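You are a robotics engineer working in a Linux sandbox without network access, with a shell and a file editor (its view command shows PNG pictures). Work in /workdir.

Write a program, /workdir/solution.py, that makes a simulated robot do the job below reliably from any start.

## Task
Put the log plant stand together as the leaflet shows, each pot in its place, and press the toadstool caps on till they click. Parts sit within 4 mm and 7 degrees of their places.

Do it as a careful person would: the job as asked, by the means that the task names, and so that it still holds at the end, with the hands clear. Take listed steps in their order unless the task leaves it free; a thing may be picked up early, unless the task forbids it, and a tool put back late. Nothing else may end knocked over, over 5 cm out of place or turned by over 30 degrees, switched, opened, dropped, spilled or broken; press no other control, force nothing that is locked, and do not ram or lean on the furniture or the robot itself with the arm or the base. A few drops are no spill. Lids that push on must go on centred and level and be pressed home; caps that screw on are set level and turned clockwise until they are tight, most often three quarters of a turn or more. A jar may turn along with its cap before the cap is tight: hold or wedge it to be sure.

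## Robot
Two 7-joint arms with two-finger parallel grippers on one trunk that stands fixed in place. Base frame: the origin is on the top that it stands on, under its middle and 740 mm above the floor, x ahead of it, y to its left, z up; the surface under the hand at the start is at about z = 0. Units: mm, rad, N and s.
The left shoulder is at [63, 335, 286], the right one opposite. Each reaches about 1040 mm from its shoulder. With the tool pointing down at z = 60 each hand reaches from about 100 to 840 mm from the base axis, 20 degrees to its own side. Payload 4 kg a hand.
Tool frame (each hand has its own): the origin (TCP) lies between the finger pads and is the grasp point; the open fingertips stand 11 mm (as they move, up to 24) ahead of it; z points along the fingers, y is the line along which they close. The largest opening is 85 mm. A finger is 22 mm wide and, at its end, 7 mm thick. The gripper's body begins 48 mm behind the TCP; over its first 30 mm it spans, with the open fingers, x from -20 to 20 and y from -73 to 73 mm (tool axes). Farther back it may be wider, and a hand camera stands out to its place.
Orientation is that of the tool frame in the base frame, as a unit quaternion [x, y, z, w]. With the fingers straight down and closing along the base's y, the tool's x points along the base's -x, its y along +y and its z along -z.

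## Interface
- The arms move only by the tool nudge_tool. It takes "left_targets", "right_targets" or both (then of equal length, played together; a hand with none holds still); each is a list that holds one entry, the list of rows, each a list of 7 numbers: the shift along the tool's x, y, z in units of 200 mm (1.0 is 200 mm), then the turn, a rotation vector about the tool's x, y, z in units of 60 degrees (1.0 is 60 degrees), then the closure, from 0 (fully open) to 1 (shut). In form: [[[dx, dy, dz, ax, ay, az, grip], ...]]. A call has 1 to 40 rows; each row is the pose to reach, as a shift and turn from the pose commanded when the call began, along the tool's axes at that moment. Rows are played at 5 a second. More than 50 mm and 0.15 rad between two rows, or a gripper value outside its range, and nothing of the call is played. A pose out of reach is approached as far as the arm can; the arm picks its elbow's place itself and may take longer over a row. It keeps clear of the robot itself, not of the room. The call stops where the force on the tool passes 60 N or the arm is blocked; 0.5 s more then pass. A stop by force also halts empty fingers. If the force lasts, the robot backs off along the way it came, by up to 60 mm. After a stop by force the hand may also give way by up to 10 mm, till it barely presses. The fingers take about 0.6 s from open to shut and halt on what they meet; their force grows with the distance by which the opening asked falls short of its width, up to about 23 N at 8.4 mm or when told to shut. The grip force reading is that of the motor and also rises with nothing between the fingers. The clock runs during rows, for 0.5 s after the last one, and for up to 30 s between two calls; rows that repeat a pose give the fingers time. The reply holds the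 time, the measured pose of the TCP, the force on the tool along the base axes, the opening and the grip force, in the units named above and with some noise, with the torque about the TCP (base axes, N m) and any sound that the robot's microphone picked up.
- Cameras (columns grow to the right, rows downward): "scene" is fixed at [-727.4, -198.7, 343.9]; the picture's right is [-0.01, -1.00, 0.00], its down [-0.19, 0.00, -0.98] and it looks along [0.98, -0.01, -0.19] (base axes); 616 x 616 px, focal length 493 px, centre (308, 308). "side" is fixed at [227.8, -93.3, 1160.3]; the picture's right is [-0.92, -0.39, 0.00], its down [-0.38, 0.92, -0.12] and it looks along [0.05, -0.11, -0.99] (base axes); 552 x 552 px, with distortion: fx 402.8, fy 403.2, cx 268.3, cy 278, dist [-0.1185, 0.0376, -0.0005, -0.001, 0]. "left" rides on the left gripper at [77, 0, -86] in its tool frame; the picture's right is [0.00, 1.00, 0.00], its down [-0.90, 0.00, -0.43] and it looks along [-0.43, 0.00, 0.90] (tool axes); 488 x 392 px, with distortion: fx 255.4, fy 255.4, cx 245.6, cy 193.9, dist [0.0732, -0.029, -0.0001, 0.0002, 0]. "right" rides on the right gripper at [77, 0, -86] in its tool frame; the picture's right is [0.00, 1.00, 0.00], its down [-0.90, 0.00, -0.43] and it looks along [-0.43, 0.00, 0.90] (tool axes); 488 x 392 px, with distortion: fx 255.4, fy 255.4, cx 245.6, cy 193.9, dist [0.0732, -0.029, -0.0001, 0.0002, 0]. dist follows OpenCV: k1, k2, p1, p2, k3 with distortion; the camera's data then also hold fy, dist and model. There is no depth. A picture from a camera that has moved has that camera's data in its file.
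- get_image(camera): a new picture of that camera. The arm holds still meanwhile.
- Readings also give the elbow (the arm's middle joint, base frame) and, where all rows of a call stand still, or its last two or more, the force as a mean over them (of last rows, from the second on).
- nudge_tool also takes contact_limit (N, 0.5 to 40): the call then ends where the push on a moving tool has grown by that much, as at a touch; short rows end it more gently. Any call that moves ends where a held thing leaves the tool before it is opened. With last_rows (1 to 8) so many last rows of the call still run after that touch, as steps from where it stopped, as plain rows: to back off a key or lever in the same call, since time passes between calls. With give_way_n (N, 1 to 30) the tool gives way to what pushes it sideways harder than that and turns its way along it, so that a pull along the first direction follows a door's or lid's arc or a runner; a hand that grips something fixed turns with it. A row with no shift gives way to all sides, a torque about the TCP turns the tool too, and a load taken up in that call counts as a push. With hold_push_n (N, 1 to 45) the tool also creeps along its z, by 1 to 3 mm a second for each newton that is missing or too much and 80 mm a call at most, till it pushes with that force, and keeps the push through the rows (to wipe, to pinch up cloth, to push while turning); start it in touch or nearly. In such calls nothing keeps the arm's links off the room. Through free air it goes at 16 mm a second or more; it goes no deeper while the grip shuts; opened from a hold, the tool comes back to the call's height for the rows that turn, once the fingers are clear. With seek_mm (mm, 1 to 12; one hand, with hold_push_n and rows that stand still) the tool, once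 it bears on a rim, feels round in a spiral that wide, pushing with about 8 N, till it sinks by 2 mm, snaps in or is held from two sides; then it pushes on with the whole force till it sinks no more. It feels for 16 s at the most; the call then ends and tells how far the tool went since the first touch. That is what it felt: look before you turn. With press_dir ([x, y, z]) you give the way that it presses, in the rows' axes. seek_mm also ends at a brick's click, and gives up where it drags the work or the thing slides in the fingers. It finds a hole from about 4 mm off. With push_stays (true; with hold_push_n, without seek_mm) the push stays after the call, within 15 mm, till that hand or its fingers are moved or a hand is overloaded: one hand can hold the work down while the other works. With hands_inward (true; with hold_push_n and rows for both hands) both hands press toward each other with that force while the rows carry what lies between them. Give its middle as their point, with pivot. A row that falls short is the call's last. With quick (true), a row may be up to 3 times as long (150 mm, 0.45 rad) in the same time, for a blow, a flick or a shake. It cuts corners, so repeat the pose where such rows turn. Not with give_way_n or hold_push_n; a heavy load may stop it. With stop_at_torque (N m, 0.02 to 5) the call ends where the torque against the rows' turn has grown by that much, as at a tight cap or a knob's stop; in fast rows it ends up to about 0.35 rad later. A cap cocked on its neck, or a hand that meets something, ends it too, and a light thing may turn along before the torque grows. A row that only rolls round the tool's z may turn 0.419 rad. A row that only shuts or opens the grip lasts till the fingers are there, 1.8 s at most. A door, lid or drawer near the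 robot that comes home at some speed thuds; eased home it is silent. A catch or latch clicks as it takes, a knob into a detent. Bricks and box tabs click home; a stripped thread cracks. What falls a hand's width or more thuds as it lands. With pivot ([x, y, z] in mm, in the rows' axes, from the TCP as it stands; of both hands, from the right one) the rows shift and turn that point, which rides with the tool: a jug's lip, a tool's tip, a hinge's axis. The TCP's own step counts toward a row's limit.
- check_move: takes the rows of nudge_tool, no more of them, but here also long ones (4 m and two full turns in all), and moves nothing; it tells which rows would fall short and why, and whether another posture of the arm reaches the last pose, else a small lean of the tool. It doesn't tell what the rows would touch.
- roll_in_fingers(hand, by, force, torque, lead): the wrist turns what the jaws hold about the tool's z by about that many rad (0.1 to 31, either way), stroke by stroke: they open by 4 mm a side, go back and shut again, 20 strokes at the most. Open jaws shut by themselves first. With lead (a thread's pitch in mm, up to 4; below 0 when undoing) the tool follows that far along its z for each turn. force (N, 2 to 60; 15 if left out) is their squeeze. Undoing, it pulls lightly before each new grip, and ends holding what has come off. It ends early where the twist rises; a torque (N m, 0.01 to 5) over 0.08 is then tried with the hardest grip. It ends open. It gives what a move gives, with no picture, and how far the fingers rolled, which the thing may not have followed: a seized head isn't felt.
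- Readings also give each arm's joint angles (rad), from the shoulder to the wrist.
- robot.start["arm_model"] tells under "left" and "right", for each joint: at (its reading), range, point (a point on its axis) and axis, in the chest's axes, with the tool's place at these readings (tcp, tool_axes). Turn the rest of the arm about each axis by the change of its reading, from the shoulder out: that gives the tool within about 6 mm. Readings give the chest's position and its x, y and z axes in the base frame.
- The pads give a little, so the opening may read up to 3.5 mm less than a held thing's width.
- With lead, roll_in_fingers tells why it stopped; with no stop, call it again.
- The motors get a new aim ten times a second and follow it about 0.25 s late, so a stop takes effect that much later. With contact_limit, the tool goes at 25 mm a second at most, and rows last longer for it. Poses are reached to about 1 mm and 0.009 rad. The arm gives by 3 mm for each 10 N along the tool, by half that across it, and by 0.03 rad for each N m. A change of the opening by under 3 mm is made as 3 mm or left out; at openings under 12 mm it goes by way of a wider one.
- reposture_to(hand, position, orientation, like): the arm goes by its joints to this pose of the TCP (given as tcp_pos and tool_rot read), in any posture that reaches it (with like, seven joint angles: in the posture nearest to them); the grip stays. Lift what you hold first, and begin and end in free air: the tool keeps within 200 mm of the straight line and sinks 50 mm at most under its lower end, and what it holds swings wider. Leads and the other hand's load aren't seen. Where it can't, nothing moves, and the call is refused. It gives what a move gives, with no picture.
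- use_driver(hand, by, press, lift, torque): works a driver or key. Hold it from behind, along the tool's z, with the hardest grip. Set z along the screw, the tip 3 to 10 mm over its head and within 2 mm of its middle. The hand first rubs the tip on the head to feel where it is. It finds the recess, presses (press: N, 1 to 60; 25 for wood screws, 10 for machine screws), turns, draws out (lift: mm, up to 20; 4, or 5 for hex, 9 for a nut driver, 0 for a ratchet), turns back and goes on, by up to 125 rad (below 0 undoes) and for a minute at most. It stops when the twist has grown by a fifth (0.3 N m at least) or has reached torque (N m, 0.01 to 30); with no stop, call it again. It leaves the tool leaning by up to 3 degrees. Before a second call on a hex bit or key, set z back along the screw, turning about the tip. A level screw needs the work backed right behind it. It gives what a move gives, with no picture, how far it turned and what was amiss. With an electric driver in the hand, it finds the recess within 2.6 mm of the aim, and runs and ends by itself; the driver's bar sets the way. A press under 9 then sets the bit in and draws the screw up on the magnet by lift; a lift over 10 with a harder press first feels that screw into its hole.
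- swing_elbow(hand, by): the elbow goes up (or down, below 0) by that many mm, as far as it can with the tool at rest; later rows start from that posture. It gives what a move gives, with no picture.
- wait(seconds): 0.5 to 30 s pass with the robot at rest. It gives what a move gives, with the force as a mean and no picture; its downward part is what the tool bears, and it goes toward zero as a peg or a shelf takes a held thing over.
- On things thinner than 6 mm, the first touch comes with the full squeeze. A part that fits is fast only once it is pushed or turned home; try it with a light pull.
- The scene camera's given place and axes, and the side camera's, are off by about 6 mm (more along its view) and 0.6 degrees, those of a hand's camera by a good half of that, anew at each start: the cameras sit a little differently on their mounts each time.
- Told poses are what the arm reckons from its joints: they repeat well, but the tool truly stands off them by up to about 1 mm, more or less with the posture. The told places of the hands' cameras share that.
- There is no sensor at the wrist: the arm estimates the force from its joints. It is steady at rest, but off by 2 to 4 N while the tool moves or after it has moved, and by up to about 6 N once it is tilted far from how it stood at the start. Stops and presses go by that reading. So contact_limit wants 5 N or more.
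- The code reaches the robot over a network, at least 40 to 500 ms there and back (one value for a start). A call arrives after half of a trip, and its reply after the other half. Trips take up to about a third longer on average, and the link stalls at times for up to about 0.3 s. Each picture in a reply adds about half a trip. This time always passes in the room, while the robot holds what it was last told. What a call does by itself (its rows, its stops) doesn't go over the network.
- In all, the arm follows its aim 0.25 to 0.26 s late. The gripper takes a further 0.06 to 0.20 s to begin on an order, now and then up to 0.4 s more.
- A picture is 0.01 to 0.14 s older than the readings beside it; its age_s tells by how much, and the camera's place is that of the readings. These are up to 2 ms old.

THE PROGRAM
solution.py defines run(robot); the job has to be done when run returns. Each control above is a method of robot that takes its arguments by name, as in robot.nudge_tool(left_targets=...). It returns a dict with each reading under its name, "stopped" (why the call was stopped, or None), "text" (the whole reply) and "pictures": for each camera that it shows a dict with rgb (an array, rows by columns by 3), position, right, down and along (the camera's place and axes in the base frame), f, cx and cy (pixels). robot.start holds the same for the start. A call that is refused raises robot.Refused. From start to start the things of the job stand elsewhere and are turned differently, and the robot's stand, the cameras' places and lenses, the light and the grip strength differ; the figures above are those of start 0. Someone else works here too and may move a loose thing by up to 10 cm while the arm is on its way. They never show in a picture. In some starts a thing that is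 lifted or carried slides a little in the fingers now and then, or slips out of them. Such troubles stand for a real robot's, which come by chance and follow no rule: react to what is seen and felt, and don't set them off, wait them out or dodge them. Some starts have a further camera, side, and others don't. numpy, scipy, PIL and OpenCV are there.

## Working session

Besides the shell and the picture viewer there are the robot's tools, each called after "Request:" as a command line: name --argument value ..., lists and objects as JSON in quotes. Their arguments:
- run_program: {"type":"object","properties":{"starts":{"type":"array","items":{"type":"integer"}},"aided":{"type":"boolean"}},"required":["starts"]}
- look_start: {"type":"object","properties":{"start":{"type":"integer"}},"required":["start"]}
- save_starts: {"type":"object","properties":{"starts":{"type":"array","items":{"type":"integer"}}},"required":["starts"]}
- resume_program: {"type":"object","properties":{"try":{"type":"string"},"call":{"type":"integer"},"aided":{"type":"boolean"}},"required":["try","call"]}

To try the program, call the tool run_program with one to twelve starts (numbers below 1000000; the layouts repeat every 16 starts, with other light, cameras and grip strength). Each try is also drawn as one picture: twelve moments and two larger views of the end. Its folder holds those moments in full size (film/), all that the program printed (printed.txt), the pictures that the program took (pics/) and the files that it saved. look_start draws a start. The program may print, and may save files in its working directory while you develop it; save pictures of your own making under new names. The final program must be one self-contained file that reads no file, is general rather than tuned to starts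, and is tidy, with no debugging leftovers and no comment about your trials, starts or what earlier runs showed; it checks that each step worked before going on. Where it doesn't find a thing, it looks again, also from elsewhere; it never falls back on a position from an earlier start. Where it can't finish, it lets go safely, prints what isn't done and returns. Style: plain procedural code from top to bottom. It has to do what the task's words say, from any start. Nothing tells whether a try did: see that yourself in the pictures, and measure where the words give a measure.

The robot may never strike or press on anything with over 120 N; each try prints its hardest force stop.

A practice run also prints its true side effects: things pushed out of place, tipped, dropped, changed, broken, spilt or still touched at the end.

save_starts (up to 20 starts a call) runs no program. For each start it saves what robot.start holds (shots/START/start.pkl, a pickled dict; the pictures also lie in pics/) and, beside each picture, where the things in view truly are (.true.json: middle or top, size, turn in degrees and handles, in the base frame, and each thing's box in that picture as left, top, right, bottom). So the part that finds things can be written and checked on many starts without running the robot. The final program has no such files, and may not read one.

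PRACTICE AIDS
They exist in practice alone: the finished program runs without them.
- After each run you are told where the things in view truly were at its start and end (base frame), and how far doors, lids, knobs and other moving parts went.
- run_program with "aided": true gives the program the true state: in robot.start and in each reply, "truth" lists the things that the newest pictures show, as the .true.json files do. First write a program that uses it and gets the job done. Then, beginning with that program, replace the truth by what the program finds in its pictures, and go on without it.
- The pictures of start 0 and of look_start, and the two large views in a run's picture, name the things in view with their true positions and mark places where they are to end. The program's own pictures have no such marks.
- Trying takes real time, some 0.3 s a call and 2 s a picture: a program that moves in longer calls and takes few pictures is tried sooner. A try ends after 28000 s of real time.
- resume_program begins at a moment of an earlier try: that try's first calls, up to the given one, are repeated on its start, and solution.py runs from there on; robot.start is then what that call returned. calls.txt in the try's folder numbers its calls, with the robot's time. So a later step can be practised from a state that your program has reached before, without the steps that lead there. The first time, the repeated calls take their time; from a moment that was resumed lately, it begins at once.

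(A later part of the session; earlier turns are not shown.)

```bash
cd /workdir; sed -n 280,365p runs/023_start101/printed.txt | cut -c1-260
```

```text
  way 387 ('left', 'tilt', -30, 'cost', 5.6, 'lift', 90) cpu 0.3
    best moved [-0.6 -0.5  0. ] stalk mid [ 177. -345.   22.] tilt 0 e0.91 c0.71 s1.0 err [ 0.5  0.6 -0. ] tilt 0
    224 nudge l 388.1 [182.8, -340.0, 80.5] F [0.9, 1.9, 0.4] gap 35.2 0.1    
    226 nudge l 391.0 [183.4, -338.7, 29.3] F [0.7, -0.9, 1.2] gap 35.2 0.1  {'contact_limit': 10}  
    228 nudge l 392.1 [183.3, -338.6, 29.2] F [0.5, -1.1, 1.3] gap 21.6 22.7    
    fit 2 moved [ 0.5 -0.2  0. ] stalk mid [ 177. -345.   22.] tilt 0 e0.72 c-0.17 s1.0 err [ 1.5  0.9 -0. ] tilt 1
    230 nudge l 393.4 [182.7, -338.2, 118.9] F [0.8, -0.1, -0.7] gap 21.6 22.8    
>> seat 1 left pic 62
    231 repos r 395.2 [361.2, -434.2, 386.9] F [-1.7, -0.3, 0.1] gap 85.1 0.0 0.03   
    232 repos r 396.9 [258.6, -496.9, 379.8] F [0.4, -0.4, 0.7] gap 85.1 0.0 0.04   
    233 repos l 399.6 [247.1, -266.4, 146.2] F [1.1, 3.9, 0.7] gap 21.6 23.0 0.03   
  way 188 ('left', 'tilt', -30, 'cost', 2.0, 'lift', 90) cpu 0.1
    fit 1 moved [ 0.   0.  -0.1] stalk mid [ 239. -269.  139.] tilt 0 e0.74 c0.10 s1.0 err [ 1.8 -0.1 -0.1] tilt 0
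    fit 3 moved [-2.6 -0.7 -1. ] stalk mid [ 236. -270.  138.] tilt 0 e0.83 c0.13 s1.0 err [-0.9 -0.9 -1. ] tilt 0
  slab [ 220.3  -188.92   -0.79] err [ 0.3 -0.9  0.9] n [73] sh [0.67] cpu 0.0
    235 nudge l 400.7 [247.0, -266.9, 86.9] F [0.6, 1.9, 2.0] gap 21.6 22.8    
    fit 1 moved [0.  0.  0.1] stalk mid [ 239. -270.   80.] tilt 0 e0.71 c-0.05 s1.0 err [ 1.7  0.3 -0.3] tilt 0
    fit 3 moved [-4.5 -1.2 -1.8] stalk mid [ 234. -271.   78.] tilt 2 e0.88 c-0.02 s1.0 err [-2.8 -0.9 -2.2] tilt 0
  slab [ 220.54 -189.18   -0.78] err [ 0.5 -1.2  1.2] n [65] sh [0.54] cpu 0.0
    237 nudge l 401.6 [247.7, -266.7, 86.4] F [1.4, 2.5, 1.4] gap 21.6 23.2    
    238 nudge l 403.8 [248.0, -266.6, 65.3] F [1.9, 2.5, -1.0] gap 21.6 22.9  {'contact_limit': 6}  STOP stopped in row 8 (left hand): contact
    239 nudge l 405.8 [247.9, -267.1, 65.6] F [1.7, -0.5, 0.4] gap 21.6 23.1  {'contact_limit': 14}  STOP stopped in row 7 (left hand): contact
    fit 1 moved [0.  0.  0.7] stalk mid [ 240. -270.   59.] tilt 0 e0.53 c-0.16 s1.0 err [1.6 0.2 0.1] tilt 2
    fit 3 moved [-5.8 -1.5 -2. ] stalk mid [ 234. -271.   56.] tilt 4 e0.67 c-0.08 s1.0 err [-4.3 -1.4 -2.6] tilt 2
    241 nudge l 408.4 [248.1, -266.1, 55.6] F [1.5, 0.7, 1.5] gap 21.6 23.2  {'hold_push_n': 10, 'seek_mm': 4} ['the left tool went since the first touch: [0.0, 0.8, -9.6]'] STOP stopped in row 10 (left hand): it sank and bears again, or is held from two sides
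    fit 1 moved [0.  0.  0.1] stalk mid [ 240. -269.   49.] tilt 0 e0.68 c-0.46 s1.0 err [1.7 0.1 0.2] tilt 0
    fit 3 moved [-6.  -1.6 -2.5] stalk mid [ 234. -270.   47.] tilt 5 e0.80 c-0.43 s1.0 err [-4.3 -1.5 -2.4] tilt 0
    243 nudge l 409.5 [248.2, -266.3, 55.4] F [1.3, 0.3, 0.7] gap 34.8 0.1    
    244 nudge l 410.7 [248.1, -266.9, 146.2] F [1.0, 2.2, -0.1] gap 34.8 0.0    
  slab [ 219.32 -190.11   -0.77] err [-0.7 -2.1  1.9] n [56] sh [0.7] cpu 0.0
    fit 2 moved [-0.   0.7  0. ] stalk mid [ 239. -270.   49.] tilt 0 e0.61 c-0.30 s1.0 err [ 1.1 -0.5  0. ] tilt 0
    fit 5 moved [-0.8  0.5 -1.3] stalk mid [ 238. -270.   48.] tilt 1 e0.62 c-0.30 s1.0 err [ 0.3 -0.7 -1.3] tilt 0
  is_seated True stalk mid [ 239. -270.   49.] tilt 0 err [ 1.1 -1.2  0. ] tilt 0
>> fetch 2 ('cap', 'left', 63) pic 67
  plan_grips 723 cpu 1.0
    246 nudge r 413.6 [258.9, -496.8, 379.9] F [0.4, -0.2, 0.7] gap 51.9 0.1    
    247 repos l 416.1 [268.2, -167.6, 364.4] F [1.3, 2.1, 0.6] gap 34.8 0.0 0.03   
    248 repos l 418.0 [215.5, -25.9, 512.5] F [1.1, 0.9, 1.7] gap 34.8 0.0 0.01   
    249 repos l 419.6 [76.8, 3.5, 428.3] F [1.9, 1.4, 0.5] gap 34.8 0.0 0.08   
    250 repos l 421.5 [-5.4, 95.8, 380.6] F [1.4, 1.8, 2.0] gap 34.8 0.0 0.09   
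    251 repos l 423.2 [-73.8, 156.4, 408.6] F [0.5, 0.3, 0.2] gap 34.8 0.0 0.05   
    252 repos l 424.5 [-139.3, 162.9, 379.6] F [1.3, 0.9, 0.1] gap 34.8 0.1 0.05   
    253 repos r 427.1 [417.6, -318.8, 343.1] F [-0.7, -1.0, 1.0] gap 51.9 0.0 0.01   
    254 repos r 429.7 [401.3, -35.7, 277.5] F [-0.8, -1.2, -0.5] gap 51.9 0.1 0.07   
    255 repos r 432.3 [165.9, 193.5, 213.5] F [-2.2, -0.2, -1.9] gap 51.9 0.0 0.1   
    256 repos r 433.7 [121.6, 189.9, 116.2] F [-1.8, -1.2, -0.1] gap 52.4 0.2 0.08   
  way 723 ('right', 'tilt', -15, 'cost', 5.0, 'lift', 90) cpu 0.6
    best moved [0.4 0.6 0. ] cap mid [119. 194.  10.] tilt 0 e1.52 c0.64 s1.0 err [-0.1  0.6 -0. ] tilt 0
    258 nudge r 434.8 [122.1, 189.9, 56.1] F [0.2, -1.3, -0.3] gap 51.9 0.0    
    260 nudge r 436.7 [121.8, 190.0, 25.7] F [0.3, 0.0, -0.6] gap 51.9 0.0  {'contact_limit': 10}  
    262 nudge r 438.0 [121.7, 190.2, 26.8] F [-0.1, -0.2, -0.4] gap 38.5 23.0    
    fit 2 moved [-0.4  0.4  0. ] cap mid [118. 194.  10.] tilt 0 e1.23 c0.64 s1.0 err [-0.9  0.8 -0. ] tilt 0
    264 nudge r 439.5 [121.7, 190.2, 116.8] F [-2.0, -1.2, -0.5] gap 38.5 22.8    
>> seat 2 right pic 71
    265 repos r 442.2 [145.5, 82.3, 143.7] F [-0.3, -0.8, 0.2] gap 38.5 22.7 0.07   
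    266 repos r 444.7 [153.8, -29.9, 167.2] F [-1.8, -0.8, -0.5] gap 38.5 22.9 0.05   
    267 repos r 447.2 [142.6, -144.6, 179.8] F [-2.5, -1.4, -1.0] gap 38.5 23.0 0.05   
  way 135 ('right', 'tilt', -15, 'cost', 2.3, 'lift', 90) cpu 0.1
    fit 1 moved [ 0.   0.  -0.2] cap mid [ 140. -149.  163.] tilt 0 e1.14 c0.56 s1.0 err [-0.9 -2.  -0.2] tilt 0
    fit 3 moved [0.2 0.3 0. ] cap mid [ 140. -149.  163.] tilt 1 e1.14 c0.56 s1.0 err [-0.8 -1.7  0. ] tilt 0
  slab [ 221.09 -189.01   -0.8 ] err [ 1.1 -1.   0.4] n [78] sh [0.79] cpu 0.0
    269 nudge r 448.5 [145.6, -141.3, 111.4] F [-0.4, -1.5, -0.5] gap 38.5 22.7    
    fit 1 moved [ 0.   0.  -0.1] cap mid [ 143. -146.   94.] tilt 0 e1.06 c0.54 s1.0 err [-0.9 -1.7 -0.7] tilt 0
    fit 3 moved [ 0.2  0.3 -0. ] cap mid [ 143. -145.   94.] tilt 1 e1.09 c0.53 s1.0 err [-0.8 -1.4 -0.6] tilt 0
  slab [ 220.94 -189.22   -0.8 ] err [ 0.9 -1.2 -0. ] n [45] sh [0.82] cpu 0.0
    271 nudge r 449.4 [145.6, -141.1, 111.6] F [-0.3, -1.6, -0.6] gap 38.5 22.7    
    272 nudge r 451.2 [145.0, -140.8, 96.5] F [-1.7, -0.6, -2.1] gap 38.5 22.7  {'contact_limit': 6}  STOP stopped in row 6 (right hand): contact
    273 nudge r 452.4 [145.0, -140.7, 95.2] F [-0.6, -1.0, -0.5] gap 38.1 23.0  {'contact_limit': 10}  STOP stopped in row 4 (right hand): contact
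    fit 1 moved [0.  0.  0.5] cap mid [ 142. -145.   79.] tilt 0 e0.78 c0.61 s1.0 err [-0.5 -1.1 -0.4] tilt 7
    fit 3 moved [0.6 1.  0.9] cap mid [ 143. -144.   79.] tilt 8 e1.20 c0.57 s1.0 err [ 0.  -0.1 -0. ] tilt 7
    275 nudge r 470.2 [145.4, -141.6, 88.7] F [0.2, -1.7, 6.0] gap 38.1 22.9  {'hold_push_n': 10, 'seek_mm': 4} ['the right tool went since the first touch: [-0.2, -1.4, -1.8]'] 
    fit 1 moved [0.  0.  1.9] cap mid [ 143. -145.   74.] tilt 8 e0.93 c0.47 s1.0 err [0.4 0.  0.4] tilt 2
    fit 3 moved [-0.7 -1.2  0.9] cap mid [ 143. -146.   73.] tilt 4 e1.08 c0.51 s1.0 err [-0.4 -1.2 -0.6] tilt 2
    277 nudge r 471.7 [145.3, -141.6, 88.9] F [-0.5, -1.4, -0.1] gap 51.7 0.1    
    278 nudge r 472.9 [145.1, -142.3, 178.1] F [-1.1, -1.2, 0.0] gap 51.7 0.2    
  slab [ 221.03 -189.16   -0.8 ] err [ 1.  -1.2  0.4] n [73] sh [0.79] cpu 0.0
    fit 2 moved [-0.9 -1.4  0. ] cap mid [ 142. -147.   73.] tilt 0 e1.47 c0.67 s1.0 err [-0.2 -1.  -1. ] tilt 0
    fit 5 moved [-0.4 -2.1 -0.4] cap mid [ 142. -148.   73.] tilt 7 e1.49 c0.67 s1.0 err [ 0.3 -1.6 -1.4] tilt 0
  is_seated True cap mid [ 143. -146.   73.] tilt 0 err [ 0.7  0.5 -1. ] tilt 0
>> press pic 76
    280 nudge l 474.3 [-139.2, 162.6, 379.7] F [0.7, 0.7, 0.3] gap 0.0 18.7    
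    281 repos r 476.6 [214.3, -156.4, 280.5] F [-1.1, -1.4, 0.3] gap 51.7 0.0 0.1   
    282 repos r 478.7 [304.3, -241.5, 380.4] F [-1.9, -1.3, -1.6] gap 51.7 0.0 0.03   
    283 repos l 480.5 [-15.8, 114.3, 309.3] F [-0.4, 0.1, 1.4] gap 0.0 19.1 0.1   
    284 repos l 482.0 [56.9, 68.4, 241.2] F [0.7, 1.3, 0.3] gap 0.0 18.3 0.09   
    285 repos l 483.6 [63.8, -31.7, 213.3] F [2.2, 0.7, 0.9] gap 0.0 18.8 0.03   
```

```bash
cd /workdir; cat src/p*.py > solution.py; python -m py_compile solution.py && echo ok; grep -c "print(" solution.py; md5sum solution.py
```

```text
ok
2
2a2747da728f3dada6707b8075bb3e8b  solution.py
```

Request:
run_program --starts '[120,121,122,123,124,125,126,127,128,129]'

```text
start 120: the program ran to its end; ended at 1025 s after 568 calls; force stops 0; side effects: none; picture: runs/024_start120/film.png
truly, at the start (base frame, mm): trunk slab middle [306.0, -191.0, 22.0], turned -43.0 degrees; tall log middle [224.0, 171.0, 60.0], turned -75.0 degrees; log saucer middle [466.0, -347.0, 11.0], turned 12.0 degrees; orange pot middle [487.0, -164.0, 25.0], turned 167.0 degrees; medium log middle [83.0, 56.0, 42.0], turned -156.0 degrees; log saucer middle [602.0, -250.0, 11.0], turned -134.0 degrees; white pot middle [728.0, -358.0, 25.0], turned -92.0 degrees; short log middle [132.0, -14.0, 25.0], turned -10.0 degrees; log saucer middle [399.0, -539.0, 11.0], turned 115.0 degrees; blue pot middle [292.0, -428.0, 25.0], turned -77.0 degrees; toadstool stalk middle [69.0, 219.0, 22.0], turned 12.0 degrees; toadstool stalk middle [218.0, -35.0, 22.0], turned 60.0 degrees; toadstool cap middle [258.0, -348.0, 10.0], turned 100.0 degrees; toadstool cap middle [146.0, -124.0, 10.0], turned 51.0 degrees; plant stand leaflet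 middle [505.0, 24.0, 133.0], turned -45.0 degrees
truly, at the end (base frame, mm): trunk slab middle [306.0, -191.0, 22.0], turned -43.0 degrees; tall log middle [300.0, -132.0, 87.0], turned -120.0 degrees; log saucer middle [273.0, -220.0, 78.0], turned -48.0 degrees; orange pot middle [300.0, -133.0, 176.0], turned -178.0 degrees; medium log middle [363.0, -201.0, 69.0], turned 176.0 degrees; log saucer middle [363.0, -201.0, 113.0], turned -134.0 degrees; white pot middle [362.0, -201.0, 141.0], turned -32.0 degrees; short log middle [273.0, -220.0, 52.0], turned 6.0 degrees; log saucer middle [300.0, -132.0, 148.0], turned -169.0 degrees; blue pot middle [273.0, -220.0, 106.0], turned -2.0 degrees; toadstool stalk middle [329.0, -271.0, 49.0], turned 93.0 degrees; toadstool stalk middle [226.0, -152.0, 49.0], turned 64.0 degrees; toadstool cap middle [329.0, -271.0, 73.0], turned 104.0 degrees; toadstool cap middle [226.0, -152.0, 73.0], turned 62.0 degrees; plant stand leaflet middle [505.0, 24.0, 133.0], turned -45.0 degrees; small cork ring middle [-240.0, 276.0, 8.0], turned -45.0 degrees
Setback: the part left the right hand
The plant stand is put together.

start 121: the program ran to its end; ended at 678 s after 452 calls; force stops 0; side effects: none; picture: runs/024_start121/film.png
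truly, at the start (base frame, mm): trunk slab middle [348.0, -196.0, 22.0], turned -51.0 degrees; tall log middle [264.0, 61.0, 60.0], turned 132.0 degrees; log saucer middle [260.0, -413.0, 11.0], turned 54.0 degrees; orange pot middle [485.0, -357.0, 25.0], turned 180.0 degrees; medium log middle [98.0, 71.0, 42.0], turned -11.0 degrees; log saucer middle [529.0, -462.0, 11.0], turned 141.0 degrees; white pot middle [711.0, -423.0, 25.0], turned 61.0 degrees; short log middle [42.0, -130.0, 25.0], turned -154.0 degrees; log saucer middle [623.0, -582.0, 11.0], turned 179.0 degrees; blue pot middle [515.0, -272.0, 25.0], turned 28.0 degrees; toadstool stalk middle [191.0, -29.0, 22.0], turned 74.0 degrees; toadstool stalk middle [123.0, -76.0, 22.0], turned 62.0 degrees; toadstool cap middle [155.0, -218.0, 10.0], turned 7.0 degrees; toadstool cap middle [178.0, -94.0, 10.0], turned -126.0 degrees; plant stand leaflet middle [505.0, -47.0, 133.0], turned -45.0 degrees
truly, at the end (base frame, mm): trunk slab middle [348.0, -196.0, 22.0], turned -51.0 degrees; tall log middle [350.0, -137.0, 87.0], turned 117.0 degrees; log saucer middle [349.0, -137.0, 148.0], turned 10.0 degrees; orange pot middle [348.0, -136.0, 176.0], turned -151.0 degrees; medium log middle [401.0, -215.0, 69.0], turned -41.0 degrees; log saucer middle [310.0, -219.0, 78.0], turned 171.0 degrees; white pot middle [401.0, -215.0, 141.0], turned 120.0 degrees; short log middle [310.0, -219.0, 52.0], turned -155.0 degrees; log saucer middle [402.0, -215.0, 113.0], turned -121.0 degrees; blue pot middle [310.0, -219.0, 106.0], turned 27.0 degrees; toadstool stalk middle [358.0, -278.0, 49.0], turned 103.0 degrees; toadstool stalk middle [275.0, -145.0, 49.0], turned 91.0 degrees; toadstool cap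 middle [358.0, -278.0, 73.0], turned 67.0 degrees; toadstool cap middle [275.0, -145.0, 74.0], turned -112.0 degrees; plant stand leaflet middle [505.0, -47.0, 133.0], turned -45.0 degrees; large cork ring middle [-180.0, 145.0, 8.0], turned -45.0 degrees
The plant stand is put together.

start 122: the program ran to its end; ended at 910 s after 530 calls; force stops 0; side effects: none; picture: runs/024_start122/film.png
truly, at the start (base frame, mm): trunk slab middle [322.0, -292.0, 22.0], turned -90.0 degrees; tall log middle [474.0, -190.0, 60.0], turned 8.0 degrees; log saucer middle [465.0, -319.0, 11.0], turned 26.0 degrees; orange pot middle [391.0, -475.0, 25.0], turned -146.0 degrees; medium log middle [169.0, -138.0, 42.0], turned 2.0 degrees; log saucer middle [475.0, -633.0, 11.0], turned -179.0 degrees; white pot middle [177.0, -320.0, 25.0], turned -135.0 degrees; short log middle [256.0, -17.0, 25.0], turned 51.0 degrees; log saucer middle [268.0, -661.0, 11.0], turned -98.0 degrees; blue pot middle [304.0, -751.0, 25.0], turned 131.0 degrees; toadstool stalk middle [236.0, -142.0, 22.0], turned 155.0 degrees; toadstool stalk middle [470.0, -101.0, 22.0], turned -17.0 degrees; toadstool cap middle [400.0, -3.0, 10.0], turned 136.0 degrees; toadstool cap middle [387.0, -128.0, 10.0], turned -17.0 degrees; two-way hub middle [380.0, 265.0, 10.0], turned -90.0 degrees; medium cork ring middle [275.0, 245.0, 8.0], turned -90.0 degrees
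truly, at the end (base frame, mm): trunk slab middle [322.0, -292.0, 22.0], turned -90.0 degrees; tall log middle [361.0, -247.0, 87.0], turned -6.0 degrees; log saucer middle [278.0, -287.0, 78.0], turned 11.0 degrees; orange pot middle [360.0, -246.0, 176.0], turned -111.0 degrees; medium log middle [353.0, -340.0, 69.0], turned 107.0 degrees; log saucer middle [353.0, -340.0, 113.0], turned -180.0 degrees; white pot middle [352.0, -340.0, 141.0], turned 164.0 degrees; short log middle [278.0, -287.0, 52.0], turned 39.0 degrees; log saucer middle [361.0, -247.0, 148.0], turned -49.0 degrees; blue pot middle [277.0, -286.0, 106.0], turned -79.0 degrees; toadstool stalk middle [279.0, -362.0, 49.0], turned -116.0 degrees; toadstool stalk middle [297.0, -207.0, 49.0], turned -31.0 degrees; toadstool cap middle [279.0, -362.0, 73.0], turned -148.0 degrees; toadstool cap middle [297.0, -207.0, 73.0], turned -31.0 degrees; two-way hub middle [380.0, 265.0, 10.0], turned -90.0 degrees; plant stand leaflet middle [624.0, -290.0, 133.0], turned -90.0 degrees
Setback: stopped in row 3 (right hand): the held thing left the tool; the commanded pose is now the measured one
The plant stand is put together.

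start 123: the program ran to its end; ended at 998 s after 641 calls; force stops 0; side effects: none; picture: runs/024_start123/film.png
truly, at the start (base frame, mm): trunk slab middle [315.0, -92.0, 22.0], turned -105.0 degrees; tall log middle [266.0, 118.0, 60.0], turned 173.0 degrees; log saucer middle [252.0, -324.0, 11.0], turned -144.0 degrees; orange pot middle [644.0, -301.0, 25.0], turned -77.0 degrees; medium log middle [184.0, -253.0, 42.0], turned 109.0 degrees; log saucer middle [436.0, -438.0, 11.0], turned 98.0 degrees; white pot middle [428.0, -303.0, 25.0], turned 87.0 degrees; short log middle [274.0, 223.0, 25.0], turned -129.0 degrees; log saucer middle [554.0, -501.0, 11.0], turned -146.0 degrees; blue pot middle [549.0, -177.0, 25.0], turned -143.0 degrees; toadstool stalk middle [34.0, 78.0, 22.0], turned -104.0 degrees; toadstool stalk middle [162.0, 112.0, 22.0], turned -155.0 degrees; toadstool cap middle [53.0, -103.0, 10.0], turned 93.0 degrees; toadstool cap middle [139.0, -8.0, 10.0], turned -59.0 degrees; plant stand leaflet middle [505.0, 95.0, 133.0], turned -45.0 degrees
truly, at the end (base frame, mm): trunk slab middle [315.0, -92.0, 22.0], turned -105.0 degrees; tall log middle [364.0, -58.0, 87.0], turned 143.0 degrees; log saucer middle [364.0, -58.0, 148.0], turned -129.0 degrees; orange pot middle [364.0, -58.0, 176.0], turned -32.0 degrees; medium log middle [332.0, -146.0, 69.0], turned 109.0 degrees; log saucer middle [274.0, -75.0, 78.0], turned -172.0 degrees; white pot middle [333.0, -145.0, 141.0], turned 117.0 degrees; short log middle [274.0, -76.0, 52.0], turned -159.0 degrees; log saucer middle [332.0, -146.0, 113.0], turned -71.0 degrees; blue pot middle [274.0, -76.0, 106.0], turned -98.0 degrees; toadstool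 stalk middle [255.0, -149.0, 49.0], turned -104.0 degrees; toadstool stalk middle [313.0, -2.0, 49.0], turned 176.0 degrees; toadstool cap middle [255.0, -149.0, 73.0], turned 123.0 degrees; toadstool cap middle [313.0, -2.0, 73.0], turned -89.0 degrees; plant stand leaflet middle [505.0, 95.0, 133.0], turned -45.0 degrees; medium cork ring middle [-120.0, 226.0, 8.0], turned -45.0 degrees
The plant stand is put together.

start 124: the program ran to its end; ended at 4763 s after 2534 calls; force stops 0; side effects: none; picture: runs/024_start124/film.png
truly, at the start (base frame, mm): trunk slab middle [280.0, -127.0, 22.0], turned -141.0 degrees; tall log middle [99.0, -183.0, 60.0], turned 34.0 degrees; log saucer middle [319.0, -362.0, 11.0], turned 141.0 degrees; orange pot middle [553.0, -268.0, 25.0], turned -18.0 degrees; medium log middle [159.0, 294.0, 42.0], turned 112.0 degrees; log saucer middle [638.0, -305.0, 11.0], turned 135.0 degrees; white pot middle [569.0, -174.0, 25.0], turned 37.0 degrees; short log middle [187.0, 53.0, 25.0], turned -70.0 degrees; log saucer middle [529.0, -497.0, 11.0], turned -91.0 degrees; blue pot middle [435.0, -288.0, 25.0], turned 6.0 degrees; toadstool stalk middle [82.0, 75.0, 22.0], turned -40.0 degrees; toadstool stalk middle [410.0, -191.0, 22.0], turned 73.0 degrees; toadstool cap middle [256.0, 102.0, 10.0], turned -68.0 degrees; toadstool cap middle [122.0, -10.0, 10.0], turned 14.0 degrees; plant stand leaflet middle [487.0, 108.0, 133.0], turned -45.0 degrees
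truly, at the end (base frame, mm): trunk slab middle [280.0, -127.0, 22.0], turned -141.0 degrees; tall log middle [339.0, -128.0, 87.0], turned 145.0 degrees; log saucer middle [339.0, -128.0, 148.0], turned 97.0 degrees; orange pot middle [339.0, -127.0, 176.0], turned 12.0 degrees; medium log middle [262.0, -181.0, 69.0], turned -172.0 degrees; log saucer middle [262.0, -180.0, 113.0], turned -75.0 degrees; white pot middle [261.0, -181.0, 141.0], turned 52.0 degrees; short log middle [256.0, -90.0, 52.0], turned -85.0 degrees; log saucer middle [256.0, -89.0, 78.0], turned 17.0 degrees; blue pot middle [256.0, -89.0, 106.0], turned 51.0 degrees; toadstool stalk middle [82.0, -165.0, 22.0], turned -16.0 degrees; toadstool stalk middle [330.0, -53.0, 49.0], turned 108.0 degrees; toadstool cap middle [330.0, -53.0, 74.0], turned -117.0 degrees; toadstool cap middle [82.0, -165.0, 46.0], turned 146.0 degrees; two-way hub middle [-60.0, 315.0, 10.0], turned -45.0 degrees; four-way hub middle [-138.0, 414.0, 10.0], turned -45.0 degrees
Setback: the cap did not go onto its seat
Setback: the part left the left hand
Setback: the stalk is not where it was
Setback: the stalk is not where it was
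Setback: the part left the right hand
Setback: the stalk is not where it was
Setback: the stalk is not where it was
Setback: the stalk is not where it was
Setback: the stalk is not where it was
Not done: stalk (right peg), cap (right peg)

start 125: the program ran to its end; ended at 1083 s after 633 calls; force stops 0; side effects: none; picture: runs/024_start125/film.png
truly, at the start (base frame, mm): trunk slab middle [309.0, -124.0, 22.0], turned 135.0 degrees; tall log middle [35.0, 235.0, 60.0], turned 24.0 degrees; log saucer middle [221.0, -362.0, 11.0], turned -143.0 degrees; orange pot middle [430.0, -482.0, 25.0], turned -98.0 degrees; medium log middle [245.0, 49.0, 42.0], turned 47.0 degrees; log saucer middle [374.0, -338.0, 11.0], turned -125.0 degrees; white pot middle [512.0, -232.0, 25.0], turned -79.0 degrees; short log middle [118.0, 151.0, 25.0], turned 119.0 degrees; log saucer middle [648.0, -262.0, 11.0], turned 99.0 degrees; blue pot middle [445.0, -273.0, 25.0], turned 27.0 degrees; toadstool stalk middle [209.0, 153.0, 22.0], turned 172.0 degrees; toadstool stalk middle [127.0, -227.0, 22.0], turned 118.0 degrees; toadstool cap middle [338.0, 27.0, 10.0], turned 54.0 degrees; toadstool cap middle [101.0, -173.0, 10.0], turned 107.0 degrees; plant stand leaflet middle [513.0, 80.0, 133.0], turned -45.0 degrees
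truly, at the end (base frame, mm): trunk slab middle [235.0, -99.0, 22.0], turned 134.0 degrees; tall log middle [239.0, -157.0, 87.0], turned 174.0 degrees; log saucer middle [240.0, -158.0, 148.0], turned 142.0 degrees; orange pot middle [240.0, -157.0, 176.0], turned -23.0 degrees; medium log middle [180.0, -85.0, 69.0], turned 32.0 degrees; log saucer middle [270.0, -71.0, 78.0], turned -124.0 degrees; white pot middle [180.0, -86.0, 141.0], turned -19.0 degrees; short log middle [270.0, -71.0, 52.0], turned 70.0 degrees; log saucer middle [180.0, -85.0, 113.0], turned 144.0 degrees; blue pot middle [271.0, -70.0, 106.0], turned 72.0 degrees; toadstool stalk middle [314.0, -142.0, 49.0], turned 143.0 degrees; toadstool stalk middle [218.0, -18.0, 49.0], turned 89.0 degrees; toadstool cap middle [314.0, -142.0, 73.0], turned 39.0 degrees; toadstool cap middle [218.0, -18.0, 74.0], turned 92.0 degrees; plant stand leaflet middle [513.0, 80.0, 133.0], turned -45.0 degrees
Setback: the views of the slab disagree
Setback: stopped in row 3 (left hand): the held thing left the tool; the commanded pose is now the measured one
The plant stand is put together.

start 126: the program ran to its end; ended at 1039 s after 703 calls; force stops 0; side effects: none; picture: runs/024_start126/film.png
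truly, at the start (base frame, mm): trunk slab middle [293.0, -120.0, 22.0], turned -45.0 degrees; tall log middle [181.0, -264.0, 60.0], turned -143.0 degrees; log saucer middle [626.0, -179.0, 11.0], turned 134.0 degrees; orange pot middle [530.0, -260.0, 25.0], turned 78.0 degrees; medium log middle [216.0, 152.0, 42.0], turned 55.0 degrees; log saucer middle [439.0, -243.0, 11.0], turned -44.0 degrees; white pot middle [451.0, -496.0, 25.0], turned 151.0 degrees; short log middle [8.0, 231.0, 25.0], turned -146.0 degrees; log saucer middle [364.0, -343.0, 11.0], turned 104.0 degrees; blue pot middle [274.0, -295.0, 25.0], turned 53.0 degrees; toadstool stalk middle [-28.0, 122.0, 22.0], turned -35.0 degrees; toadstool stalk middle [421.0, -73.0, 22.0], turned 47.0 degrees; toadstool cap middle [347.0, 26.0, 10.0], turned -166.0 degrees; toadstool cap middle [38.0, -172.0, 10.0], turned -75.0 degrees; plant stand leaflet middle [499.0, 84.0, 133.0], turned -45.0 degrees
truly, at the end (base frame, mm): trunk slab middle [293.0, -120.0, 22.0], turned -45.0 degrees; tall log middle [288.0, -61.0, 87.0], turned 172.0 degrees; log saucer middle [349.0, -132.0, 113.0], turned 179.0 degrees; orange pot middle [288.0, -62.0, 176.0], turned 123.0 degrees; medium log middle [349.0, -132.0, 69.0], turned 25.0 degrees; log saucer middle [259.0, -148.0, 78.0], turned -14.0 degrees; white pot middle [349.0, -133.0, 141.0], turned -145.0 degrees; short log middle [259.0, -148.0, 52.0], turned 12.0 degrees; log saucer middle [288.0, -61.0, 148.0], turned 139.0 degrees; blue pot middle [259.0, -147.0, 106.0], turned 53.0 degrees; toadstool stalk middle [312.0, -200.0, 49.0], turned -109.0 degrees; toadstool stalk middle [214.0, -77.0, 49.0], turned 1.0 degrees; toadstool cap middle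 [214.0, -78.0, 74.0], turned 179.0 degrees; toadstool cap middle [312.0, -200.0, 73.0], turned -38.0 degrees; plant stand leaflet middle [499.0, 84.0, 133.0], turned -45.0 degrees; medium cork ring middle [-120.0, 226.0, 8.0], turned -45.0 degrees
Setback: the cap is not where it was
Setback: the part left the right hand
The plant stand is put together.

start 127: the program ran to its end; ended at 807 s after 496 calls; force stops 0; side effects: none; picture: runs/024_start127/film.png
truly, at the start (base frame, mm): trunk slab middle [248.0, -240.0, 22.0], turned 38.0 degrees; tall log middle [210.0, -18.0, 60.0], turned -174.0 degrees; log saucer middle [258.0, -479.0, 11.0], turned -9.0 degrees; orange pot middle [582.0, -475.0, 25.0], turned -16.0 degrees; medium log middle [84.0, 121.0, 42.0], turned 69.0 degrees; log saucer middle [621.0, -260.0, 11.0], turned 40.0 degrees; white pot middle [162.0, -397.0, 25.0], turned 118.0 degrees; short log middle [210.0, 133.0, 25.0], turned 97.0 degrees; log saucer middle [513.0, -415.0, 11.0], turned -48.0 degrees; blue pot middle [589.0, -363.0, 25.0], turned 88.0 degrees; toadstool stalk middle [-21.0, -144.0, 22.0], turned -113.0 degrees; toadstool stalk middle [121.0, 44.0, 22.0], turned -118.0 degrees; toadstool cap middle [101.0, -160.0, 10.0], turned -165.0 degrees; toadstool cap middle [308.0, -59.0, 10.0], turned -114.0 degrees; plant stand leaflet middle [477.0, -10.0, 133.0], turned -44.0 degrees
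truly, at the end (base frame, mm): trunk slab middle [248.0, -240.0, 22.0], turned 38.0 degrees; tall log middle [189.0, -237.0, 87.0], turned -99.0 degrees; log saucer middle [272.0, -277.0, 78.0], turned 6.0 degrees; orange pot middle [189.0, -238.0, 176.0], turned 149.0 degrees; medium log middle [268.0, -186.0, 69.0], turned -96.0 degrees; log saucer middle [189.0, -237.0, 148.0], turned 145.0 degrees; white pot middle [269.0, -187.0, 141.0], turned 103.0 degrees; short log middle [271.0, -277.0, 52.0], turned -98.0 degrees; log saucer middle [268.0, -186.0, 113.0], turned -2.0 degrees; blue pot middle [272.0, -278.0, 106.0], turned -151.0 degrees; toadstool stalk middle [196.0, -313.0, 49.0], turned -52.0 degrees; toadstool stalk middle [330.0, -231.0, 49.0], turned -103.0 degrees; toadstool cap middle [196.0, -313.0, 73.0], turned -118.0 degrees; toadstool cap middle [330.0, -231.0, 73.0], turned -114.0 degrees; plant stand leaflet middle [477.0, -10.0, 133.0], turned -44.0 degrees
The plant stand is put together.

start 128: the program ran to its end; ended at 609 s after 433 calls; force stops 0; side effects: none; picture: runs/024_start128/film.png
truly, at the start (base frame, mm): trunk slab middle [328.0, -155.0, 22.0], turned -45.0 degrees; tall log middle [344.0, 26.0, 60.0], turned -74.0 degrees; log saucer middle [295.0, -330.0, 11.0], turned -110.0 degrees; orange pot middle [537.0, -198.0, 25.0], turned 21.0 degrees; medium log middle [-6.0, 142.0, 42.0], turned 146.0 degrees; log saucer middle [404.0, -348.0, 11.0], turned -45.0 degrees; white pot middle [470.0, -549.0, 25.0], turned 44.0 degrees; short log middle [113.0, 184.0, 25.0], turned -134.0 degrees; log saucer middle [352.0, -474.0, 11.0], turned -14.0 degrees; blue pot middle [499.0, -297.0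, 25.0], turned -47.0 degrees; toadstool stalk middle [285.0, 131.0, 22.0], turned 140.0 degrees; toadstool stalk middle [456.0, -57.0, 22.0], turned 43.0 degrees; toadstool cap middle [278.0, 52.0, 10.0], turned 56.0 degrees; toadstool cap middle [201.0, -1.0, 10.0], turned -153.0 degrees; plant stand leaflet middle [570.0, 23.0, 133.0], turned -45.0 degrees; safety goggles middle [190.0, -1010.0, 197.0], turned -120.0 degrees
truly, at the end (base frame, mm): trunk slab middle [328.0, -155.0, 22.0], turned -45.0 degrees; tall log middle [324.0, -96.0, 87.0], turned -88.0 degrees; log saucer middle [294.0, -183.0, 78.0], turned -140.0 degrees; orange pot middle [324.0, -96.0, 176.0], turned 52.0 degrees; medium log middle [384.0, -168.0, 69.0], turned 56.0 degrees; log saucer middle [384.0, -167.0, 113.0], turned -15.0 degrees; white pot middle [386.0, -167.0, 141.0], turned 118.0 degrees; short log middle [294.0, -183.0, 52.0], turned 76.0 degrees; log saucer middle [324.0, -96.0, 148.0], turned 76.0 degrees; blue pot middle [294.0, -183.0, 106.0], turned -2.0 degrees; toadstool stalk middle [347.0, -236.0, 49.0], turned 37.0 degrees; toadstool stalk middle [249.0, -112.0, 49.0], turned 28.0 degrees; toadstool cap middle [347.0, -236.0, 73.0], turned -4.0 degrees; toadstool cap middle [249.0, -113.0, 74.0], turned -153.0 degrees; plant stand leaflet middle [570.0, 23.0, 133.0], turned -45.0 degrees; large cork ring middle [-145.0, 251.0, 8.0], turned -45.0 degrees
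The plant stand is put together.

start 129: the program ran to its end; ended at 1295 s after 703 calls; force stops 0; side effects: none; picture: runs/024_start129/film.png
truly, at the start (base frame, mm): trunk slab middle [322.0, -192.0, 22.0], turned -90.0 degrees; tall log middle [142.0, -97.0, 60.0], turned -47.0 degrees; log saucer middle [174.0, -324.0, 11.0], turned 79.0 degrees; orange pot middle [340.0, -400.0, 25.0], turned 70.0 degrees; medium log middle [73.0, -133.0, 42.0], turned -102.0 degrees; log saucer middle [85.0, -521.0, 11.0], turned -117.0 degrees; white pot middle [174.0, -434.0, 25.0], turned 158.0 degrees; short log middle [237.0, -3.0, 25.0], turned -48.0 degrees; log saucer middle [352.0, -529.0, 11.0], turned -73.0 degrees; blue pot middle [479.0, -116.0, 25.0], turned 122.0 degrees; toadstool stalk middle [497.0, -194.0, 22.0], turned -76.0 degrees; toadstool stalk middle [168.0, -157.0, 22.0], turned -11.0 degrees; toadstool cap middle [287.0, 206.0, 10.0], turned 177.0 degrees; toadstool cap middle [518.0, 21.0, 10.0], turned 98.0 degrees; plant stand leaflet middle [625.0, -235.0, 133.0], turned -91.0 degrees
truly, at the end (base frame, mm): trunk slab middle [323.0, -192.0, 22.0], turned -90.0 degrees; tall log middle [361.0, -147.0, 87.0], turned -32.0 degrees; log saucer middle [361.0, -147.0, 148.0], turned 92.0 degrees; orange pot middle [360.0, -146.0, 176.0], turned 100.0 degrees; medium log middle [353.0, -240.0, 69.0], turned -73.0 degrees; log saucer middle [353.0, -240.0, 113.0], turned -148.0 degrees; white pot middle [354.0, -239.0, 141.0], turned 113.0 degrees; short log middle [279.0, -187.0, 52.0], turned -78.0 degrees; log saucer middle [279.0, -187.0, 78.0], turned 9.0 degrees; blue pot middle [280.0, -189.0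, 106.0], turned 107.0 degrees; toadstool stalk middle [297.0, -106.0, 49.0], turned -38.0 degrees; toadstool stalk middle [279.0, -262.0, 49.0], turned 64.0 degrees; toadstool cap middle [297.0, -106.0, 74.0], turned 162.0 degrees; toadstool cap middle [279.0, -262.0, 73.0], turned 149.0 degrees; plant stand leaflet middle [625.0, -235.0, 133.0], turned -91.0 degrees
Setback: the cap is not where it was
Setback: the part left the left hand
Setback: the fingers missed the cap
The plant stand is put together.
```

View /workdir/runs/024_start124/film.png

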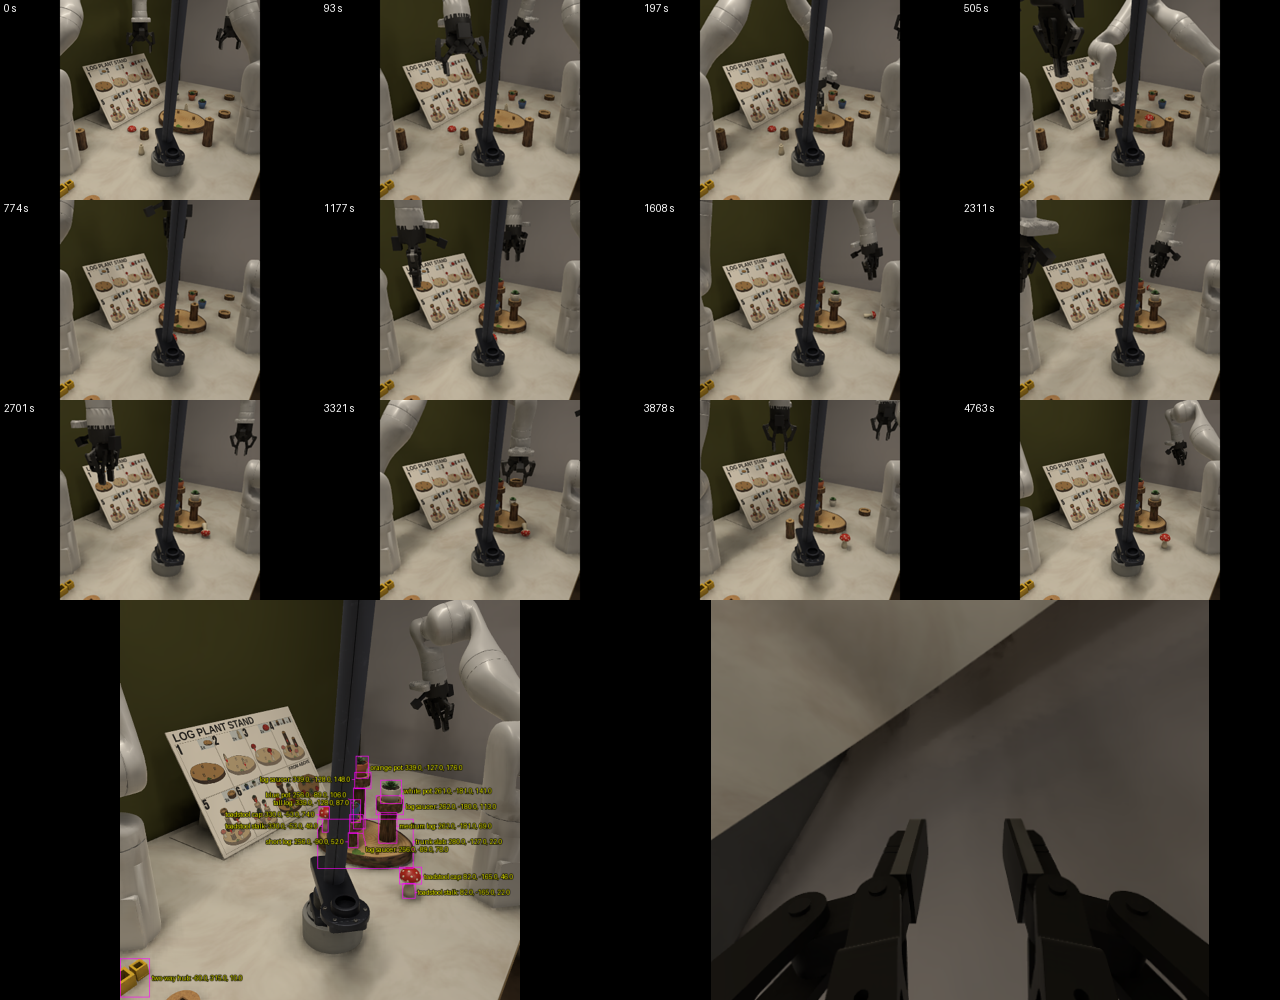

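```bash
cd /workdir; ls runs/024_start124; ls runs/024_start124/pics | wc -l; grep -n "seek_mm" runs/024_start124/calls.txt | cut -c1-200 | head -20; head -5 runs/024_start124/calls.txt | cut -c1-300; cat dev/v2.py
```

```text
calls.txt
film
film.png
pics
printed.txt
solution.py
1446
1 0.2 s get_image
2 0.6 s get_image
3 0.9 s get_image
4 5.7 s reposture_to
5 5.9 s get_image
from rp import *
L=rlog(sys.argv[1]); ims=[]
for i in eval(sys.argv[2]):
    im=rgb_of(L[i]); cv2.putText(im,f"{i} {L[i]['cam']} {L[i]['tag']}",(5,18),0,0.6,(255,255,0),2); ims.append(im)
sheet(ims,int(sys.argv[3]) if len(sys.argv)>3 else 3,'/workdir/view/v.png')
```

```bash
cd /workdir; awk '$2>180 && $2<520' runs/024_start124/calls.txt | awk '{printf "%s:%s:%s  ", $1,$2,substr($4,1,3)} END{print ""}'; ls runs/024_start124/pics | sed -n 1,6p; ls runs/024_start124/film; cat runs/024_start124/pics/$(ls runs/024_start124/pics | grep json | sed -n 40p)
```

```text
94:181.9:rep  95:184.3:rep  96:186.8:rep  97:189.3:rep  98:189.5:get  99:192.0:rep  100:192.2:get  101:194.9:rep  102:197.4:rep  103:199.8:rep  104:202.4:rep  105:202.7:get  106:205.0:rep  107:207.1:rep  108:209.7:rep  109:212.4:rep  110:215.0:rep  111:217.6:rep  112:217.8:get  113:220.2:rep  114:220.5:get  115:223.3:rep  116:225.7:rep  117:228.2:rep  118:230.6:rep  119:233.1:rep  120:233.3:get  121:237.9:nud  122:240.8:rep  123:241.0:get  124:242.1:nud  125:242.3:get  126:245.5:nud  127:245.7:get  128:247.2:nud  129:247.4:get  130:249.0:nud  131:251.0:rep  132:251.2:get  133:252.7:nud  134:252.8:get  135:253.9:nud  136:256.6:nud  137:257.9:nud  138:258.1:get  139:259.8:nud  140:261.3:nud  141:261.4:get  142:265.3:rep  143:267.2:rep  144:269.4:rep  145:269.6:get  146:270.8:nud  147:271.1:get  148:274.1:nud  149:274.3:get  150:275.8:nud  151:276.0:get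  152:277.5:nud  153:279.4:rep  154:281.2:rep  155:281.4:get  156:282.7:nud  157:282.9:get  158:283.9:nud  159:286.1:nud  160:288.7:nud  161:288.9:get  162:290.1:nud  163:291.5:nud  164:291.7:get  165:293.6:nud  166:296.2:rep  167:298.8:rep  168:299.0:get  169:300.4:nud  170:300.6:get  171:302.8:nud  172:303.1:get  173:304.5:nud  174:304.7:get  175:306.2:nud  176:308.6:rep  177:308.8:get  178:310.1:nud  179:310.3:get  180:311.4:nud  181:313.3:nud  182:314.8:nud  183:315.0:get  184:332.3:nud  185:332.5:get  186:334.2:nud  187:335.7:nud  188:335.9:get  189:338.0:nud  190:339.1:rep  191:340.2:nud  192:340.4:get  193:341.5:nud  194:343.7:nud  195:345.1:nud  196:347.4:nud  197:349.6:rep  198:351.7:rep  199:351.9:get  200:353.3:nud  201:353.5:get  202:355.6:nud  203:355.8:get  204:357.7:nud  205:357.9:get  206:359.4:nud  207:362.1:rep  208:362.4:get  209:363.6:nud  210:363.8:get  211:364.9:nud  212:366.8:nud  213:368.2:nud  214:368.4:get  215:385.7:nud  216:385.9:get  217:388.8:wai  218:390.1:nud  219:392.6:rep  220:394.8:rep  221:396.8:rep  222:399.1:rep  223:401.5:rep  224:401.7:get  225:404.1:rep  226:404.3:get  227:406.9:rep  228:409.4:rep  229:411.8:rep  230:414.3:rep  231:416.7:rep  232:416.9:get  233:417.6:get  234:421.6:rep  235:424.0:rep  236:426.3:rep  237:428.6:rep  238:429.8:nud  239:432.8:nud  240:433.9:nud  241:435.2:nud  242:435.4:get  243:438.6:rep  244:441.1:rep  245:443.5:rep  246:443.8:get  247:445.1:nud  248:445.2:get  249:447.3:nud  250:447.5:get  251:449.5:nud  252:449.7:get  253:451.1:nud  254:453.9:rep  255:456.2:rep  256:458.4:rep  257:458.6:get  258:459.9:nud  259:460.1:get  260:461.2:nud  261:463.2:nud  262:465.1:nud  263:465.4:get  264:466.7:nud  265:468.0:nud  266:468.2:get  267:470.5:nud  268:472.8:rep  269:475.0:rep  270:477.7:rep  271:478.8:nud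  272:479.0:get  273:480.1:nud  274:482.0:nud  275:482.9:nud  276:483.8:nud  277:484.7:nud  278:486.0:nud  279:488.0:nud  280:490.2:rep  281:492.3:rep  282:493.9:rep  283:496.2:rep  284:498.5:rep  285:498.7:get  286:500.2:nud  287:500.4:get  288:503.2:nud  289:503.4:get  290:505.2:nud  291:505.4:get  292:506.9:nud  293:509.4:rep  294:509.6:get  295:510.9:nud  296:511.1:get  297:512.1:nud  298:514.8:nud  299:516.4:nud  300:516.7:get  301:517.9:nud  302:519.2:nud  303:519.4:get  
000_left.json
000_left.png
000_right.json
000_right.png
000_scene.json
000_scene.png
00_0s.png
01_93s.png
02_197s.png
03_505s.png
04_774s.png
05_1177s.png
06_1608s.png
07_2311s.png
08_2701s.png
09_3321s.png
10_3878s.png
11_4763s.png
{"position": [539.5, -341.6, 222.3], "right": [0.9667, -0.2557, -0.0007], "down": [-0.206, -0.7771, -0.5947], "along": [0.1515, 0.5751, -0.8039], "f": 255.4, "cx": 245.6, "cy": 193.9, "fy": 255.4, "dist": [0.0732, -0.029, -0.0001, 0.0002, 0], "model": "radial", "age_s": 0.067}
```

```bash
cd /workdir; ls runs/024_start124/pics | grep png | sed -n 45,85p | tr '\n' ' '; cat > dev/v3.py <<'E'
import sys,glob,cv2,numpy as np,re
d=sys.argv[1]; calls=[l.split() for l in open(d+'/calls.txt')]
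gets=[c for c in calls if c[3]=='get_image']
files=sorted([f for f in glob.glob(d+'/pics/*.png') if not f.split('/')[-1].startswith('000_')],key=lambda f:int(f.split('/')[-1].split('_')[0]))
print(len(gets),len(files))
want=eval(sys.argv[2]); cols=int(sys.argv[3]) if len(sys.argv)>3 else 3
ims=[]
for c,f in zip(gets,files):
    if int(c[0]) in want:
        im=cv2.imread(f); im=cv2.resize(im,(488,392)); im=np.clip(im*1.5,0,255).astype(np.uint8)
        cv2.putText(im,'%s %ss %s'%(c[0],c[1],f.split('/')[-1]),(5,18),0,0.55,(0,255,255),2); ims.append(im)
while len(ims)%cols: ims.append(0*ims[0])
cv2.imwrite('/workdir/view/v.png',np.vstack([np.hstack(ims[i:i+cols]) for i in range(0,len(ims),cols)]))
E
python dev/v3.py runs/024_start124 "range(200,245)" 4
```

```text
1058_right.png 1062_left.png 1065_right.png 1068_left.png 1072_right.png 1074_left.png 1077_left.png 1079_right.png 107_right.png 1081_right.png 1084_left.png 1087_right.png 1089_left.png 1092_right.png 1096_left.png 1099_left.png 1103_left.png 1107_right.png 1111_right.png 1115_right.png 1120_right.png 1124_right.png 1126_right.png 1128_right.png 1130_right.png 1132_right.png 1138_right.png 1140_right.png 1143_right.png 1146_right.png 1148_right.png 1152_left.png 1156_right.png 115_right.png 1160_right.png 1164_right.png 1166_left.png 1168_right.png 1171_left.png 1175_right.png 1178_right.png 719 719
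```

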